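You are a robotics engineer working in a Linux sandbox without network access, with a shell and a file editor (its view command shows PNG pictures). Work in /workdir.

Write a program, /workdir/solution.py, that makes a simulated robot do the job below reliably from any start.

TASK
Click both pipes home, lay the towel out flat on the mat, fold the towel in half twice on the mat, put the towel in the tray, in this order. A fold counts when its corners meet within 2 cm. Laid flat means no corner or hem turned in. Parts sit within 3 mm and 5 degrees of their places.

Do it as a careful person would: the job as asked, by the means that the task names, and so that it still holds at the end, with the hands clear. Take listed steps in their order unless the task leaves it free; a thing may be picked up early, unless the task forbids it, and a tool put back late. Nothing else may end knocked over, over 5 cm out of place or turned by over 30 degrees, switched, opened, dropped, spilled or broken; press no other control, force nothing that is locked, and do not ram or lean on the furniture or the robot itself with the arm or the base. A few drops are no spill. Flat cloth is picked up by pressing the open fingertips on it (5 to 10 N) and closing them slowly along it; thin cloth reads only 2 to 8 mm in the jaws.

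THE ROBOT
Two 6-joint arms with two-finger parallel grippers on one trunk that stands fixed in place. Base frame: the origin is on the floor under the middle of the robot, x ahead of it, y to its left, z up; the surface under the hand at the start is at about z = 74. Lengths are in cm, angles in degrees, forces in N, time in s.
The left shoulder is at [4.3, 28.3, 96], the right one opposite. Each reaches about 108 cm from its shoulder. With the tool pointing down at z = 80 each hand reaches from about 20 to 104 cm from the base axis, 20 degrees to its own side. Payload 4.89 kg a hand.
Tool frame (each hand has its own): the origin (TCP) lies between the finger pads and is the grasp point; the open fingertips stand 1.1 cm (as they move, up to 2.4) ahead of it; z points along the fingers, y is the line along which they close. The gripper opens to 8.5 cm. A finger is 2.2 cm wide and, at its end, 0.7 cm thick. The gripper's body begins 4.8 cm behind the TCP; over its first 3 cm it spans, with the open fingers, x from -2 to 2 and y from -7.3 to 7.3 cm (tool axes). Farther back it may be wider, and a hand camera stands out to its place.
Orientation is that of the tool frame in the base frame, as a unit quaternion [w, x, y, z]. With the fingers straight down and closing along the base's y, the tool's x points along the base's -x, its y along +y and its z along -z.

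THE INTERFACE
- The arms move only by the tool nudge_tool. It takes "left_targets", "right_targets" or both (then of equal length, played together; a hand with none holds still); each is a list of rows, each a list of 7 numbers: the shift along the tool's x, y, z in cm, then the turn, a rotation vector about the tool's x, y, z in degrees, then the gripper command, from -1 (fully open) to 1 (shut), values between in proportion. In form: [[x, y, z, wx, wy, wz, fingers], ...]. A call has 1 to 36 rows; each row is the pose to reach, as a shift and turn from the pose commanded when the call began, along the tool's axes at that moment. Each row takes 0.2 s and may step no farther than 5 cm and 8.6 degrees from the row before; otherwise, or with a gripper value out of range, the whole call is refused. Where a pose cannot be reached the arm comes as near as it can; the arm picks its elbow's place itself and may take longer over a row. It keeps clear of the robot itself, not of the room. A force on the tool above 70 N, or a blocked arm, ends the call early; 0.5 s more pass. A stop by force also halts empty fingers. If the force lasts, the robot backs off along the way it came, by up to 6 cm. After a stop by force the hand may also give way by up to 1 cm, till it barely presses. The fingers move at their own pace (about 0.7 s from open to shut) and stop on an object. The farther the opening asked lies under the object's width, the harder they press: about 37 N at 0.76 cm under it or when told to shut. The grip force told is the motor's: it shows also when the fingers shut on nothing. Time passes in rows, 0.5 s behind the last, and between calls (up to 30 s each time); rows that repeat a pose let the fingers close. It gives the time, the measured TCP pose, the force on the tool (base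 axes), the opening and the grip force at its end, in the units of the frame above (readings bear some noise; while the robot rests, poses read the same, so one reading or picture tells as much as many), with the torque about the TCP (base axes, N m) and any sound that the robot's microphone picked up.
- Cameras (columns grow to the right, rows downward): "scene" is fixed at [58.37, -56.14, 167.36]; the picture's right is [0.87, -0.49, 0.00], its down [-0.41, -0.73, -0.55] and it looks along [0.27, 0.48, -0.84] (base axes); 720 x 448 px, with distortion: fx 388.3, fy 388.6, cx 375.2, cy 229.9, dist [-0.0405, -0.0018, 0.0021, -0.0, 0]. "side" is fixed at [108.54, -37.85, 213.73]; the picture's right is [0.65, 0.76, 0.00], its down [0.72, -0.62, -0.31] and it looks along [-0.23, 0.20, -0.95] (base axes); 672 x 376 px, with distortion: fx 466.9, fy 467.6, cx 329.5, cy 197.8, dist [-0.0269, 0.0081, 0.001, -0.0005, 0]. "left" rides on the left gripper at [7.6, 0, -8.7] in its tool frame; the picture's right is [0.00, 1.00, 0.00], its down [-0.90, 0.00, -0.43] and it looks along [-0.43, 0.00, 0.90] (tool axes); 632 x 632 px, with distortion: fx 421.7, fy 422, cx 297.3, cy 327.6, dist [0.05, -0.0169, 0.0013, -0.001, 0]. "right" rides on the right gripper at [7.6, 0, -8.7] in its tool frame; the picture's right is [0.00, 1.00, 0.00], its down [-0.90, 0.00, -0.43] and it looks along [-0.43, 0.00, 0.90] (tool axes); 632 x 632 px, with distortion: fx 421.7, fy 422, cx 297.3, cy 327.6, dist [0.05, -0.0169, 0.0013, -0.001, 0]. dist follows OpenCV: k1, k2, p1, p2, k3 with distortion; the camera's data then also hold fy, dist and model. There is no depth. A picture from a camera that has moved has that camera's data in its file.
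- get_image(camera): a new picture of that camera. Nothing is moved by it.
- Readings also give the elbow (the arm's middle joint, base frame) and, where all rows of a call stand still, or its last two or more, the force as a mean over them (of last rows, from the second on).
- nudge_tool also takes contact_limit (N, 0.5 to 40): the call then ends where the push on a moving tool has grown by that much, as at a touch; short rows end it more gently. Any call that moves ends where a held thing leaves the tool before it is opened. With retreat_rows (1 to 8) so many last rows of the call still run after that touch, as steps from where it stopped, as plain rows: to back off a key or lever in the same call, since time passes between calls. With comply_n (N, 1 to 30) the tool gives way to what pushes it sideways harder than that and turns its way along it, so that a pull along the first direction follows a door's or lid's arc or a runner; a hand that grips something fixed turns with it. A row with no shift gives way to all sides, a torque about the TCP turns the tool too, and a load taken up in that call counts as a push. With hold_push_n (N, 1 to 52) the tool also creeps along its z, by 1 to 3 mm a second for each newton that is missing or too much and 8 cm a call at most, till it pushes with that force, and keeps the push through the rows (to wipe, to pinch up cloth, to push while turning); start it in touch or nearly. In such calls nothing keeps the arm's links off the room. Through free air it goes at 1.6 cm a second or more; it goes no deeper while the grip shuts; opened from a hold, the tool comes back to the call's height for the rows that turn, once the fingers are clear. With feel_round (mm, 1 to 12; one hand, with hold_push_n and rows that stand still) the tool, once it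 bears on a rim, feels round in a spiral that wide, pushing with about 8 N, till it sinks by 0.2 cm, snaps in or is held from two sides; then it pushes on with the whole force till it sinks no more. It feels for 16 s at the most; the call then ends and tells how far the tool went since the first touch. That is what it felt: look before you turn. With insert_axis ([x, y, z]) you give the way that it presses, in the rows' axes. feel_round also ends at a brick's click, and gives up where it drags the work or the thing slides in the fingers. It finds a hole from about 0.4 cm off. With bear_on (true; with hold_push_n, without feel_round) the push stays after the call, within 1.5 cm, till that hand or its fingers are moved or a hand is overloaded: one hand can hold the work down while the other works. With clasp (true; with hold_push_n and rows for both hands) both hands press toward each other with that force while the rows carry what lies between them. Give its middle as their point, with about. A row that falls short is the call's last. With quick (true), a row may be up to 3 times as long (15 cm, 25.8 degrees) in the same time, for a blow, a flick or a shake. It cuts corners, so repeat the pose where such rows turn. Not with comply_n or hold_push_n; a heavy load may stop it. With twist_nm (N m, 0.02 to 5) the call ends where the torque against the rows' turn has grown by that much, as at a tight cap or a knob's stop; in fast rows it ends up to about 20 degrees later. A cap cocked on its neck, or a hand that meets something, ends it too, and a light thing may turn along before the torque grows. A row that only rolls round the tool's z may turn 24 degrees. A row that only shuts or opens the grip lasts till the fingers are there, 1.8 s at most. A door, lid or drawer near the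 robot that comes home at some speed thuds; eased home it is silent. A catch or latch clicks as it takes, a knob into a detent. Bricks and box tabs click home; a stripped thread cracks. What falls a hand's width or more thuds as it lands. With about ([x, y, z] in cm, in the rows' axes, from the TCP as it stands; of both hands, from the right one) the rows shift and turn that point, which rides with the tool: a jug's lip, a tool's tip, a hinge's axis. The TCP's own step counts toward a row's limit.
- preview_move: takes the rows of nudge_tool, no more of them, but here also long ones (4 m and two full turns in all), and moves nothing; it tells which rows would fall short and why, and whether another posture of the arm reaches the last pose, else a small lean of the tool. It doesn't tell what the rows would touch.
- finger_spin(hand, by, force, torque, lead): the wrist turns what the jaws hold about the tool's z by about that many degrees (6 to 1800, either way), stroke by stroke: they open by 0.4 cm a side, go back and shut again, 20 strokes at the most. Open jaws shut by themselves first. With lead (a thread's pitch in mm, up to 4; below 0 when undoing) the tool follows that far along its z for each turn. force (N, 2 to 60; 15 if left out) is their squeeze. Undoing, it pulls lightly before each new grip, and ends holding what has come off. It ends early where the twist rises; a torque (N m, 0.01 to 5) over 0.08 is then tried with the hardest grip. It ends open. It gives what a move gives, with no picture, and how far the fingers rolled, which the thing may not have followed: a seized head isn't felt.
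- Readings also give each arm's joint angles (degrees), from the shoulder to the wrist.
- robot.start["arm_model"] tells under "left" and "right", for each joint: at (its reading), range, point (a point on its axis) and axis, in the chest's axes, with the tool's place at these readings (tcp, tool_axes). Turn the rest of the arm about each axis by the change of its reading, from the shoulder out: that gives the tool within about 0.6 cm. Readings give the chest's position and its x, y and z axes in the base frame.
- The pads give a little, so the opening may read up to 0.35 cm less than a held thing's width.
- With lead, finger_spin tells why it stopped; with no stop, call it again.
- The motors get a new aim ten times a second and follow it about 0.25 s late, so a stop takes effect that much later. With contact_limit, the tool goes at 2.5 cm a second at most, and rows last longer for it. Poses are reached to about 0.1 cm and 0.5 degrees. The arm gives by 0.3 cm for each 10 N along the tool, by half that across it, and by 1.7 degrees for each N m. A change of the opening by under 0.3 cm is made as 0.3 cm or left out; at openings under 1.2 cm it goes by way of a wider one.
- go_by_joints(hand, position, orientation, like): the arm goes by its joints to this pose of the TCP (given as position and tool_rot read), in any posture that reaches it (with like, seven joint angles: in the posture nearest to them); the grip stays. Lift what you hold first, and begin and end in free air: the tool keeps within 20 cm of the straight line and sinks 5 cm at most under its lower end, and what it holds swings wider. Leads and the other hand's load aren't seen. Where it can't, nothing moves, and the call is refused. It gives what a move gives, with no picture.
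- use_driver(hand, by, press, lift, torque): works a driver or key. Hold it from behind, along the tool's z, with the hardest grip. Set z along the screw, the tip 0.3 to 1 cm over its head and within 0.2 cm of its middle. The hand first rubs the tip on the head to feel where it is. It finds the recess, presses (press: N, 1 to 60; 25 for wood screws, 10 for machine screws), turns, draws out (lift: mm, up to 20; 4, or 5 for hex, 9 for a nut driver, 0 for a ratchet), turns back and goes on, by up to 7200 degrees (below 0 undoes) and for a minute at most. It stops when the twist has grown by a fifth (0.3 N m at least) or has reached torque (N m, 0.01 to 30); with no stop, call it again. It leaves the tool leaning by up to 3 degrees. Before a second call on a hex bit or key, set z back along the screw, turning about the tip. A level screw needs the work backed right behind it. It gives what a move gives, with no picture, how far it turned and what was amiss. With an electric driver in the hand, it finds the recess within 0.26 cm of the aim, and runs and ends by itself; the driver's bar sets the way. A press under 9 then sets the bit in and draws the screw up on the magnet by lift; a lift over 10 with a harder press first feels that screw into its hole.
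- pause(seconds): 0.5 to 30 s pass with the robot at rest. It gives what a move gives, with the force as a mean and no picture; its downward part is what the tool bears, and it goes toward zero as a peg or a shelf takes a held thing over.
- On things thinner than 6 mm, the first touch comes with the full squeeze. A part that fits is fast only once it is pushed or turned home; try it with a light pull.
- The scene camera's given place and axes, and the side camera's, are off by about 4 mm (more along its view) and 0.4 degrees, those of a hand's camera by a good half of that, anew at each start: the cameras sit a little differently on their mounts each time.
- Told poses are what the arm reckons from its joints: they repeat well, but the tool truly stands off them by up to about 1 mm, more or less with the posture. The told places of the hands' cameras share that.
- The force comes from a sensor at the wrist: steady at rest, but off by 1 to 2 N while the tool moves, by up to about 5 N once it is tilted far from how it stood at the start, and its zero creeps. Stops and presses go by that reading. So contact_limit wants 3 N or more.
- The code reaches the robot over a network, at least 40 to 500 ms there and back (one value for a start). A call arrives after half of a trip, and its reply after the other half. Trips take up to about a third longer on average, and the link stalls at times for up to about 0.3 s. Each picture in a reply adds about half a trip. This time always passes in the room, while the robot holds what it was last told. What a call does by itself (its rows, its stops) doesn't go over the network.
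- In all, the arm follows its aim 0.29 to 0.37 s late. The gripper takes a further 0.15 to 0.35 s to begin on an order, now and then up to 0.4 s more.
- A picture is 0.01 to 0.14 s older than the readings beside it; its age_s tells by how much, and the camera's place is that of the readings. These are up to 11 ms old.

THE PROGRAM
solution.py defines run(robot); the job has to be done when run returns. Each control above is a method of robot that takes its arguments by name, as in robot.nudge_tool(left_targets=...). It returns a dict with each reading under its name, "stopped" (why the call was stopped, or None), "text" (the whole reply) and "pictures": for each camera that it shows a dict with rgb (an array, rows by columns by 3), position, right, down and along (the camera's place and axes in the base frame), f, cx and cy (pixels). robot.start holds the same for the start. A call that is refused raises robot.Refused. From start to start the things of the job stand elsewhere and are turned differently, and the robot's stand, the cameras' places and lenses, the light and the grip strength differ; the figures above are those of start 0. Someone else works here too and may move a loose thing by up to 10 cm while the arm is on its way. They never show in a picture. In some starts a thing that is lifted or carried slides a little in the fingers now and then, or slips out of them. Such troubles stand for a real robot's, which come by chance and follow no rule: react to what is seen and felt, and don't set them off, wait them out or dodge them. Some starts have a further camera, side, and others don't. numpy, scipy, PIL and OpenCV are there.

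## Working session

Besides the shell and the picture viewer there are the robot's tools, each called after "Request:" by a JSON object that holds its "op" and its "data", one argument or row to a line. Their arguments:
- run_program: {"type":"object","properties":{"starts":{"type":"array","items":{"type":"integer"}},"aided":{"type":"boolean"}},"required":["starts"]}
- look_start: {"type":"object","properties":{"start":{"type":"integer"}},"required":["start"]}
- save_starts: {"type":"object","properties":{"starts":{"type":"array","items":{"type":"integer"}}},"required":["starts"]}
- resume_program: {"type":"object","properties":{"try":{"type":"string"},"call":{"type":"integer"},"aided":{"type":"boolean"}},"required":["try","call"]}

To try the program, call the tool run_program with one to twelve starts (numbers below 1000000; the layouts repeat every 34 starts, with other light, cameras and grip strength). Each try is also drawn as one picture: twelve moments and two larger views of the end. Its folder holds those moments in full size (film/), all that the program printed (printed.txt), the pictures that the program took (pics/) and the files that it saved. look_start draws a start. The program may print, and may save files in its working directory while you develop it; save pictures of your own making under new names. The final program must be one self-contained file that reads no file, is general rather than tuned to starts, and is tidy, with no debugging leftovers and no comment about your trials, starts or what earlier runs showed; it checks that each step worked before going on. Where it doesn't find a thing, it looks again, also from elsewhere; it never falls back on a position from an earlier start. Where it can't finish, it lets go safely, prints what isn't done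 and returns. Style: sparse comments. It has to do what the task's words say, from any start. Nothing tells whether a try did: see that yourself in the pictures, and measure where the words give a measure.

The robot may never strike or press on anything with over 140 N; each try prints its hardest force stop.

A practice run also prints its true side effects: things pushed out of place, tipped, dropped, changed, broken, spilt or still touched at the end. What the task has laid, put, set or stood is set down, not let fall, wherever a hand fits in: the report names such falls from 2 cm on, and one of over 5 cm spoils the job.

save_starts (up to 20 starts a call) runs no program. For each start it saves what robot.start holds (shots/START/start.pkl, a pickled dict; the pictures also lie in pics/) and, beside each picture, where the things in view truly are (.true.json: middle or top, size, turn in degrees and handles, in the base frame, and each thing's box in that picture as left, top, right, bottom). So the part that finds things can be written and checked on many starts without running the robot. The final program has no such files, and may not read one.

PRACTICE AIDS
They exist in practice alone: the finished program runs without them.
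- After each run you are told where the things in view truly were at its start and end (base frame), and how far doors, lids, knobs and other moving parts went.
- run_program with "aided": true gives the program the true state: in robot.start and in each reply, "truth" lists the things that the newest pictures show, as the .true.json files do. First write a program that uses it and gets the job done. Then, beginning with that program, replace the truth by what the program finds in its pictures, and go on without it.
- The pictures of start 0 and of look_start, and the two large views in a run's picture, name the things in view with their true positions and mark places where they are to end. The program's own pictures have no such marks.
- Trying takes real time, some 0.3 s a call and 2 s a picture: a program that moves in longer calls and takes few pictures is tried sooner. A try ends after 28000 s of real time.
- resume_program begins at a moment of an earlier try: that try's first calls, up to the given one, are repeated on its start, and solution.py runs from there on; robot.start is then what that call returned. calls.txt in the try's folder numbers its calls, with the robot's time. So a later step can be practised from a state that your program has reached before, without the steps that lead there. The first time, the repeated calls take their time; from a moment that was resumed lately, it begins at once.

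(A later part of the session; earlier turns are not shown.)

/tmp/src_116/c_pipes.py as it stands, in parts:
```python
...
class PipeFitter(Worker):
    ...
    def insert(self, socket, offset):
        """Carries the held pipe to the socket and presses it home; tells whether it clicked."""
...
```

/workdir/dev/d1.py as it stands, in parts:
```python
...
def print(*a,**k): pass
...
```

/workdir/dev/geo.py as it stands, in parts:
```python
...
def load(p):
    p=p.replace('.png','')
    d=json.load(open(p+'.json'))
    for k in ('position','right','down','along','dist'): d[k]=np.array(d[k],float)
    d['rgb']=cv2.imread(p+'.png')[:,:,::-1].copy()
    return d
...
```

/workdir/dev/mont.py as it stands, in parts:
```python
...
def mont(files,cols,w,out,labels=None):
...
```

```bash
cd /workdir; python3 - <<'E'
import json,glob,os,sys,cv2
sys.path.insert(0,'dev'); from mont import mont
flat,sq,end,lab=[],[],[],[]
for s in range(191,203):
    L=[(f[:-4]+'png',json.load(open(f))['position']) for f in sorted(glob.glob(f'/workdir/runs/116_start{s}/pics/*_right.json')) if 'true' not in f]
    ov=[f for f,p in L if 64<p[0]<69 and -3<p[1]<5 and p[2]>116]
    flat.append(ov[-4]); sq.append(ov[-1]); lab.append(s)
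    tr=[f for f,p in L if 63<p[0]<68 and -36<p[1]<-31 and 110<p[2]<114]
    end.append(tr[-1])
crop=lambda f:cv2.imread(f)[90:560,70:540]
mont([crop(f) for f in flat],4,380,'/tmp/flat.png',lab)
mont([crop(f) for f in sq],4,380,'/tmp/sq.png',lab)
mont(end,4,380,'/tmp/end.png',lab)
E
```

```text
(no output)
```

View /tmp/flat.png

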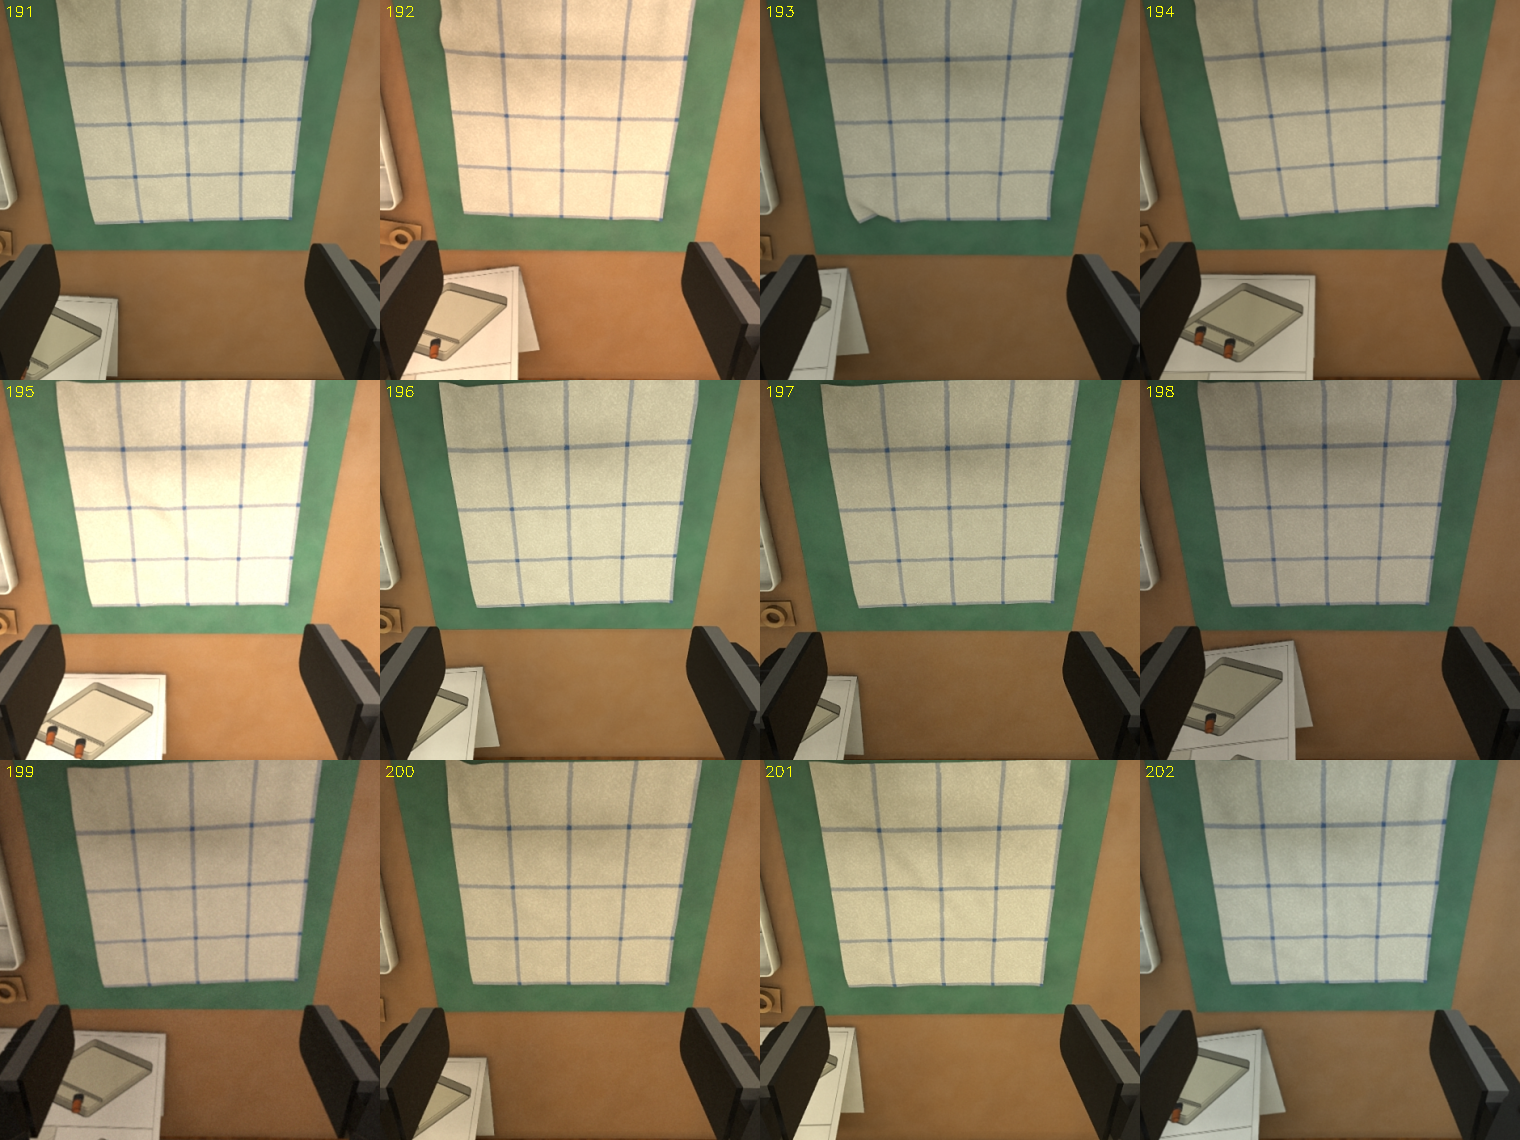

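View /tmp/sq.png

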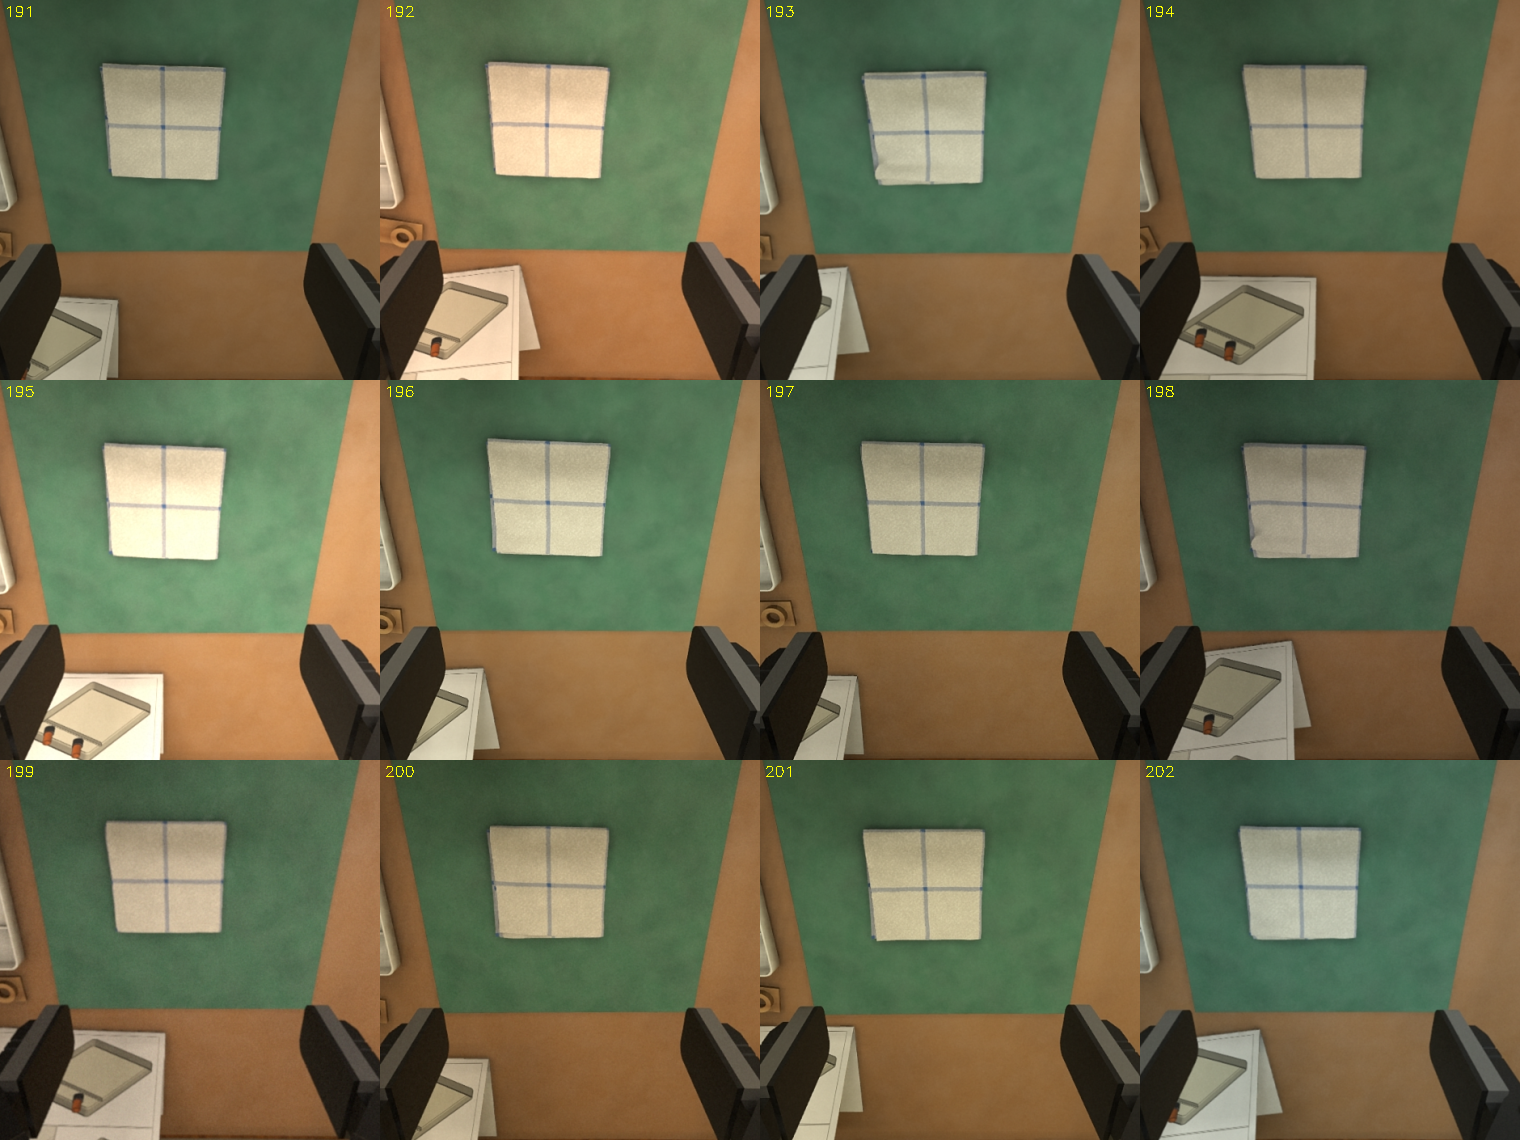

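View /tmp/end.png

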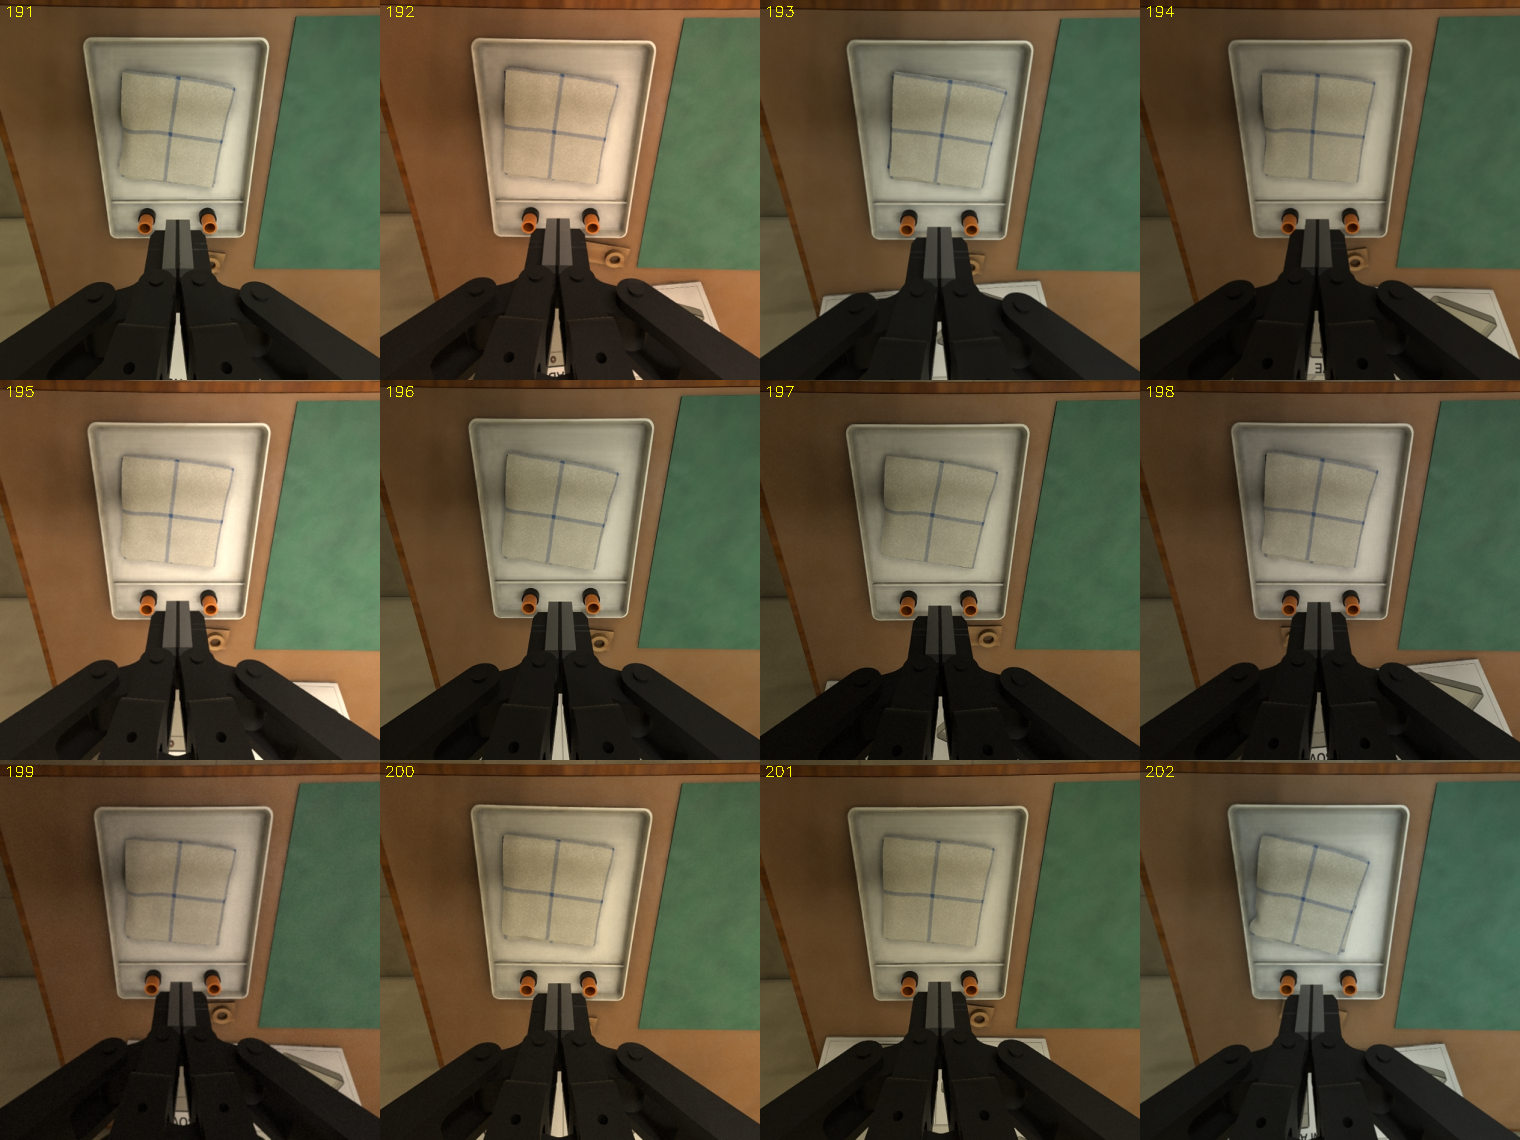

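```bash
cd /workdir; python3 - <<'E'
import json,glob,os,sys,cv2
sys.path.insert(0,'dev'); from mont import mont
flat,lab=[],[]
for s in range(191,203):
    A=[(f[:-4]+'png',json.load(open(f))['position']) for f in sorted(glob.glob(f'/workdir/runs/116_start{s}/pics/*.json')) if 'true' not in f and '/000_' not in f]
    L=[(f,p) for f,p in A if 'right' in f]
    ov=[f for f,p in L if 64<p[0]<69 and -3<p[1]<5 and p[2]>116]
    flat.append(ov[-4]); lab.append(s)
    print(s,len(ov),' '.join(f"{os.path.basename(f)[:3]}{os.path.basename(f)[4]}({p[0]:.0f},{p[1]:.0f},{p[2]:.0f})" for f,p in A) if s in (192,195,202,198,196) else '')
mont([cv2.imread(f)[30:400,90:510] for f in flat],4,400,'/tmp/flat.png',lab)
im=cv2.imread(flat[2])[310:400,150:290]; cv2.imwrite('/tmp/c.png',cv2.convertScaleAbs(cv2.resize(im,None,fx=6,fy=6,interpolation=cv2.INTER_CUBIC),alpha=1.5))
E
```

```text
191 5 
192 6 004r(66,-22,115) 007r(85,-24,100) 009r(83,-30,105) 011r(85,-35,100) 014r(87,-23,92) 020r(81,-28,92) 030r(66,-22,115) 033r(87,-30,93) 040r(82,-38,93) 050r(66,-22,115) 053l(67,0,119) 055l(66,29,115) 059r(75,16,91) 068l(64,32,93) 079l(64,32,93) 100r(67,1,119) 104r(61,-10,93) 112l(61,13,93) 114l(60,11,93) 136r(67,1,119) 147r(67,1,119) 149r(77,-19,92) 163r(67,1,119) 165r(63,1,111) 167r(64,-1,95) 176r(67,1,119) 183r(72,-16,95) 186r(85,-17,85) 190r(66,1,119) 192r(66,-33,112) 195r(73,-7,93) 204r(68,-25,103) 214r(65,-34,112) 216r(66,-21,112) 218r(65,-45,112)
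193 7 
194 5 
195 6 005r(66,-22,115) 007r(86,-26,100) 010r(84,-31,105) 012r(86,-36,100) 015r(88,-26,92) 021r(82,-28,93) 031r(66,-22,115) 034r(88,-33,93) 040r(83,-38,93) 050r(67,-22,115) 053l(67,-0,119) 055l(66,29,115) 059r(75,17,91) 068l(64,33,93) 080l(64,33,93) 100r(67,2,119) 111r(67,2,119) 122r(67,2,119) 124r(79,-18,91) 138r(67,2,119) 141r(63,2,111) 143r(64,-0,95) 152r(67,2,119) 159r(72,-15,95) 161r(85,-15,85) 166r(67,2,119) 168r(66,-33,112) 170r(73,-6,93) 179r(68,-25,103) 189r(66,-33,112) 191r(65,-21,112) 194r(66,-45,112)
196 5 003r(67,-22,115) 006r(86,-26,100) 008r(84,-31,105) 011r(86,-36,100) 013r(88,-26,92) 020r(82,-28,92) 030r(67,-22,115) 033r(88,-33,92) 039r(82,-38,93) 049r(67,-22,115) 052l(67,-0,119) 054l(66,29,115) 058r(75,16,90) 067l(64,33,93) 078l(64,33,93) 099r(67,2,119) 110r(67,2,119) 112r(80,-18,91) 127r(67,2,119) 129r(63,2,111) 131r(64,-1,95) 140r(67,2,119) 147r(72,-16,95) 150r(85,-16,85) 154r(67,2,119) 156r(66,-33,112) 159r(73,-7,93) 168r(69,-25,102) 178r(66,-33,112) 181r(66,-21,112)
197 5 
198 5 003r(66,-22,115) 006r(68,-42,115) 008r(86,-28,100) 010r(84,-34,105) 013r(86,-39,100) 015r(87,-31,93) 022r(82,-28,93) 032r(66,-22,115) 034r(68,-42,115) 037r(88,-38,93) 043r(82,-38,93) 054r(67,-22,115) 057l(67,-0,119) 059l(66,29,115) 063r(75,16,90) 072l(64,33,93) 083l(64,33,93) 104r(67,2,119) 115r(67,2,119) 117r(79,-18,91) 132r(67,2,119) 135r(63,2,111) 137r(64,-1,95) 146r(67,2,119) 153r(72,-16,95) 155r(85,-16,85) 160r(67,2,119) 162r(66,-33,112) 165r(74,-7,93) 174r(68,-26,103) 184r(66,-33,112) 186r(66,-21,112)
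199 5 
200 5 
201 6 
202 6 003r(66,-22,115) 006r(69,-42,115) 009r(86,-28,100) 011r(84,-34,105) 013r(86,-39,100) 016r(88,-31,92) 023r(82,-28,93) 033r(67,-22,115) 036r(87,-37,93) 042r(82,-38,93) 052r(67,-22,115) 055l(67,0,119) 057l(65,29,115) 061r(75,16,91) 070l(64,32,93) 081l(64,33,93) 102r(67,1,119) 113r(67,2,119) 123r(67,2,119) 126r(79,-18,91) 140r(67,2,119) 143r(63,1,111) 145r(64,-1,95) 154r(67,1,119) 161r(72,-16,95) 163r(85,-16,85) 168r(67,2,119) 170r(66,-33,112) 173r(74,-7,93) 182r(68,-25,103) 192r(66,-33,112) 194r(66,-21,112) 196r(65,-45,112)
```

View /tmp/flat.png

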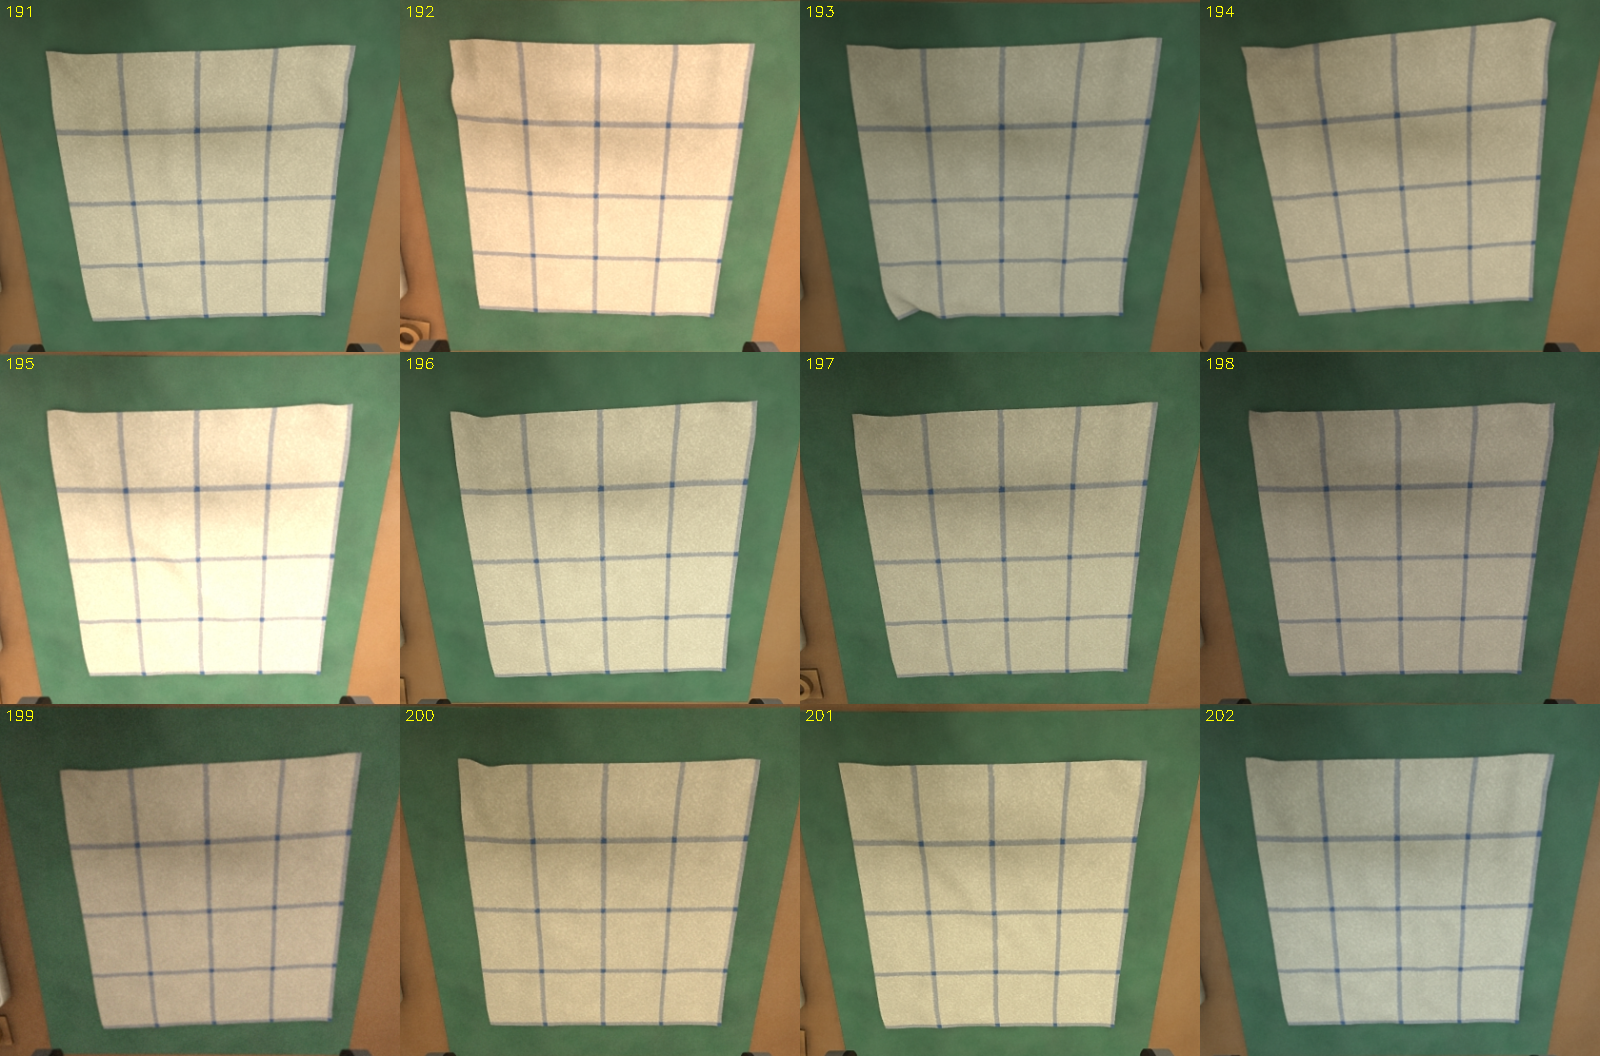

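View /tmp/c.png

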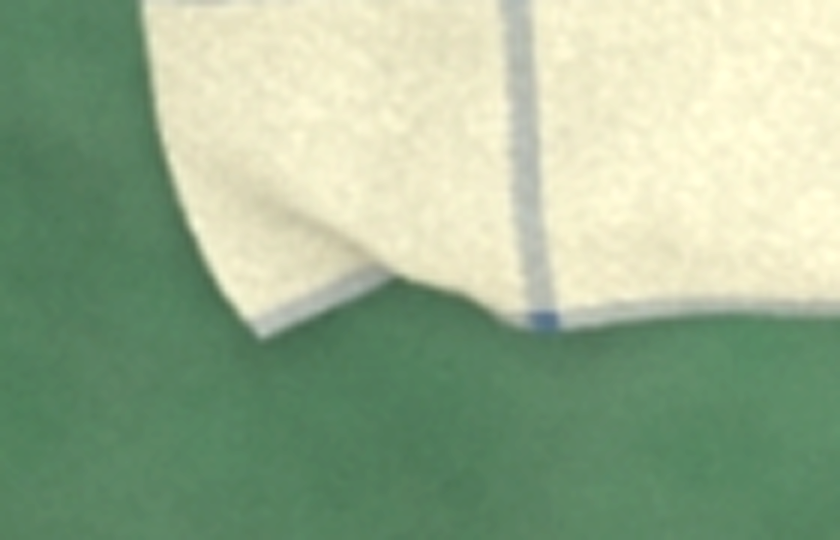

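```bash
cd /workdir; sed -n 280,358p src/e_towel.py; grep -n "def strays" -A22 src/d_shape.py; grep -n "def quad" -A32 src/d_shape.py; grep -n "^def find_towel" -A30 src/d_shape.py; cat dev/off.py
```

```text
        arms.push(HANDS, 5)
        gaps = (1.3, 1.3, 1.65, 2, 2.35, 2.7, 3.05, 3.4)
        rows = {hand: [arms.pose[hand].but(gap=gap, shift=(0, SIDE[hand] * (.55 * gap + back), 0))
                       for gap, back in zip(gaps, np.linspace(0, 1.7, len(gaps)))] for hand in HANDS}
        arms.play(rows, hold_push_n=5, insert_axis=arms.downward(HANDS))
        arms.move(each(arms.pose, shift=(0, 0, 2)), step=.7, rest=0)
        return True

    def stretch(self, corners):
        """Presses two opposite corners and draws them apart till the diagonal has its length."""
        ends = dict(zip(HANDS, sorted(corners, key=lambda c: -c[1])))
        way = unit(ends['left'] - ends['right'])
        pull = float(np.clip((TOWEL * 2 ** .5 + .3 - length(ends['left'] - ends['right'])) / 2, .5, 1.6))
        poses = reachable({hand: Pose.down(at_height(end - SIDE[hand] * 1.5 * way, MAT + .1), wrap(angle_of(way) + 90, 180), 0, 0)
                           for hand, end in ends.items()})
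        self.arms.move(reachable(each(poses, shift=(0, 0, 12))), rest=0)
        if not self.press(poses, 4):
            return
        apart = {hand: pose.but(shift=at_height(SIDE[hand] * pull * way, 0)) for hand, pose in self.arms.pose.items()}
        self.arms.move(apart, step=.25, hold_push_n=4, insert_axis=self.arms.downward(HANDS))
        self.arms.show('stretched')
        self.arms.move(each(self.arms.pose, shift=(0, 0, 2)), step=.7, rest=0)

    def smooth(self):
        """Squares up a towel that lies open; gives its corners once it is flat."""
        for tries_left in (3, 2, 1, 0):
            quad = self.measure(TOWEL, TOWEL, 3.3)
            if quad is None:
                return None
            tips = self.shape.points[self.shape.outermost(quad)]
            skew, blunt = np.ptp(np.linalg.norm(quad[:2] - quad[2:], axis=1)), np.linalg.norm(tips - quad, axis=1).max()
            print('tips', tips.round(1).tolist(), round(skew, 1), round(blunt, 1))
            if not tries_left or (skew < .7 and max(blunt, self.shape.strays(quad)[0]) < .9 and sides_of(quad).min() > TOWEL - .7):
                break
            self.stretch(min(tips[::2], tips[1::2], key=lambda ends: length(ends[0] - ends[1])))
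            if not self.survey():
                return None
        return self.ready(TOWEL, TOWEL, 1.25)

    def take_tip(self, hand, tip, way, z=TABLE + .3):
        for twist in (45, -45):
            pose = in_reach(hand, Pose.down(at_height(tip + 3.4 * way, z), wrap(angle_of(way) + twist, 180), 0, 3))
            self.arms.go(hand, in_reach(hand, pose.raised(10)), rest=0)
            if self.pinch({hand: pose}, 7):
                return True
        return False

    def pull_out(self, tip, way, z=TABLE + .3):
        hand = 'left' if tip[1] > self.mat[1] else 'right'
        self.arms.move({hand: in_reach(hand, Pose.down(at_height(tip, 92))), OTHER[hand]: PARK[OTHER[hand]]}, rest=0)
        if self.take_tip(hand, tip, way, z):
            self.draw_across(hand)

    def lay_triangle(self, tips):
        """Takes two opposite corners and lays the towel down so that the other two point at the robot."""
        arms = self.arms
        arms.move(PARK, rest=0)
        if not all(self.take_tip(hand, *tip) for hand, tip in zip(HANDS, tips)):
            return
        span = self.held_span()
        over = lambda x, rise, lean: pair(self.mat + (x, 0), MAT + rise, 0, span, (15, 15), lean)
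        if not self.carry(each(arms.pose, shift=(0, 0, 10)), over(0, 26, 0), step=3):
            return
        span = 2 ** .5 * TOWEL - 1
        arms.move(over(0, 26, 0), step=.25, rest=0, contact_limit=3)
        span = self.held_span() - 1
        print('span', round(span, 1))
        self.carry(over(0, 26, 0))
        self.shake()
        self.carry(over(-16, 26, 0), over(-16, 22, 0), step=3, rest=3)
        self.carry(over(-10, 15, -10), over(2, 5, -15), over(6, 1.5, -15), step=2.2)
        self.let_go(4)

    def lay_out(self):
        """Spreads the towel if two neighbouring corners show, and else works them out of the heap."""
        ranked = [(rank - abs(angle_of(p['left'].at - p['right'].at) - 90) / 15, p) for rank, p in self.shape.neighbours()
                  if all(self.corner_pose(hand, p[hand]) for hand in HANDS)]
        if self.shape.area > .8 * TOWEL ** 2:
            ranked = [(np.inf, self.shape.near_corners())]
145:    def strays(self, quad):
146-        """How far the outline falls short of the figure, and how far it stands out of it."""
147-        figure = np.float32(quad)
148-        outside = max(-cv2.pointPolygonTest(figure, tuple(map(float, p)), True) for p in self.points[::3])
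149-        border = np.vstack([np.linspace(a, b, 30) for a, b in zip(quad, np.roll(quad, -1, 0))])
150-        short = max(-cv2.pointPolygonTest(np.float32(self.points), tuple(map(float, p)), True) for p in border)
151-        return short, outside
152-
153-
154-def sides_of(quad):
155-    return np.linalg.norm(np.roll(quad, -1, 0) - quad, axis=1)
156-
157-
158-def find_towel(view, z, basin, brink):
159-    """The white thing with blue lines that lies within reach, outside the tray."""
160-    middle, angle = basin
161-    tray = [at_height(middle + along * heading(angle) + across * heading(angle + 90), level)
162-            for along in np.linspace(-11.7, 17.5, 8) for across in (-11.6, 11.6) for level in (TABLE, TRAY_RIM)]
163-    cloth = (view.shows['white'] | view.shows['blue']) & ~view.hidden & ~view.silhouette(tray)
164-    if brink:
165-        rows, columns = np.nonzero(cloth)
166-        cloth[rows, columns] = (view.places(np.column_stack([columns, rows]), TABLE) - brink[0]) @ brink[1] > BRINK_MARGIN
167-    cloth = opened(cloth, 5)
113:    def quad(self):
114-        """The corners of the four-sided figure that fits best, counter-clockwise from the near left."""
115-        corners = cv2.boxPoints(cv2.minAreaRect(np.float32(self.points))).astype(float)
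116-        corners = corners[np.argsort([wrap(angle_of(c - corners.mean(0)) - 270) for c in corners])]
117-        for _ in range(3):
118-            lines = []
119-            for start, end in zip(corners, np.roll(corners, -1, 0)):
120-                way, offsets = unit(end - start), self.points - start
121-                near = (np.abs(offsets @ left_of(way)) < 2.5) & (np.abs(offsets @ way / length(end - start) - .5) < .42)
122-                lines.append(fit_line(self.points[near]) if near.sum() > 20 else (start, way))
123-            corners = np.array([crossing(lines[i - 1], lines[i]) for i in range(4)])
124-        return corners
125-
126-    def outermost(self, quad):
127-        """Where the outline comes farthest toward each corner of the figure."""
128-        return [np.argmax(self.points @ (quad[i] - quad[i - 2])) for i in range(4)]
129-
130-    def near_corners(self):
131-        """The two corners of an open towel that lie nearest to the robot."""
132-        quad, corners = self.quad(), {}
133-        for i, (hand, index) in enumerate(zip(HANDS, self.outermost(quad))):
134-            corners[hand] = Corner(index, self.points[index], {'left': unit(quad[i + 1] - quad[i]), 'right': unit(quad[i - 1] - quad[i])})
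135-            corners[hand].tucked = length(self.points[index] - quad[i]) > 1
136-        return corners
137-
138-    def blunt_corner(self, like):
139-        """The outermost point of the outline near a corner that has no sharp tip, or None."""
140-        near = np.flatnonzero((np.linalg.norm(self.points - like.at, axis=1) < 4) & ~self.cut)
141-        if len(near):
142-            index = near[np.argmin(self.points[near] @ sum(like.edge.values()))]
143-            return Corner(index, self.points[index], like.edge)
144-
145-    def strays(self, quad):
158:def find_towel(view, z, basin, brink):
159-    """The white thing with blue lines that lies within reach, outside the tray."""
160-    middle, angle = basin
161-    tray = [at_height(middle + along * heading(angle) + across * heading(angle + 90), level)
162-            for along in np.linspace(-11.7, 17.5, 8) for across in (-11.6, 11.6) for level in (TABLE, TRAY_RIM)]
163-    cloth = (view.shows['white'] | view.shows['blue']) & ~view.hidden & ~view.silhouette(tray)
164-    if brink:
165-        rows, columns = np.nonzero(cloth)
166-        cloth[rows, columns] = (view.places(np.column_stack([columns, rows]), TABLE) - brink[0]) @ brink[1] > BRINK_MARGIN
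167-    cloth = opened(cloth, 5)
168-    found = []
169-    for outline in outlines(cv2.erode(cloth.astype(np.uint8), np.ones((3, 3), np.uint8)), 1500):
170-        shape = Shape(view, outline, z)
171-        print('   blob', np.round(shape.middle, 1), round(shape.area), round(shape.striped, 3), round(shape.white, 2), shape.whole)
172-        if ((shape.striped > .015 or shape.burnt > .3) and shape.white > .7
173-                and 20 < shape.area < 1.3 * TOWEL ** 2 and 55 < shape.middle[0] < 100):
174-            found.append(shape)
175-    return max(found, key=lambda shape: shape.area ** .5 * max(shape.striped, .015), default=None)
176-
177-
178-def find_mat(view):
179-    outline = max(outlines(opened(view.shows['mat'] & ~view.hidden, 7), 5000), key=len, default=None)
180-    if outline is not None:
181-        middle, size, _ = cv2.minAreaRect(np.float32(view.places(outline, MAT)))
182-        if min(size) > TOWEL + 4 and view.cut_off(outline).mean() < .15:
183-            return np.array(middle)
184-
185-
186-def find_brink(view, mat):
187-    """A point on the table's front edge, where the brown ends, and the way from there onto the table."""
188-    xs, points = mat[0] - MAT_SIZE / 2 - np.arange(.5, 10, .05), []
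import sys,json,glob,re; sys.path.insert(0,'/workdir/dev')
import geo
for f in sorted(glob.glob('/workdir/src/[a-y]_*.py')): exec(open(f).read())
np.set_printoptions(precision=2,suppress=True,linewidth=200)
CAM=np.array([[0,-.9026,-.4305],[1,0,0],[0,-.4305,.9026]])
def view(path,colour=None,gap=8.5,mount=np.zeros(6)):
    p=geo.load(path)
    A=np.array([p['right'],p['down'],p['along']]).T
    R=Rotation.from_matrix(A@CAM.T); tcp=p['position']-R.apply([7.6,0,-8.7])
    colour=colour or mat_colour(p['rgb'])
    if colour is None: return None
    v=View(p,Pose(tcp+R.apply([0,0,TIP]),R,gap),colour,mount); v.rgb=p['rgb']; v.colour=colour
    return v
def paint(v):
    im=np.zeros_like(v.rgb)
    for n,c in dict(mat=(0,120,0),white=(230,230,230),blue=(255,80,0),table=(40,80,130),orange=(0,140,255)).items(): im[v.shows[n]]=c
    d=v.black(); im[d]=im[d]//4+np.array([60,0,60],np.uint8)
    im[v.hidden]=im[v.hidden]//2+np.array([0,0,90],np.uint8)
    return im
```

```bash
cd /workdir; python3 - <<'E'
import json,glob,os,sys,cv2
sys.path.insert(0,'dev'); from mont import mont
fs=[f'runs/116_start193/pics/{n}_right.png' for n in (101,111,122,132)]+[f'runs/116_start192/pics/{n}_right.png' for n in (100,136,147)]+['runs/116_start193/pics/149_right.png']
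mont([cv2.imread(f)[30:400,90:510] for f in fs],4,400,'/tmp/m.png',[f[14:17]+' '+f[23:26] for f in fs])
E
```

```text
(no output)
```

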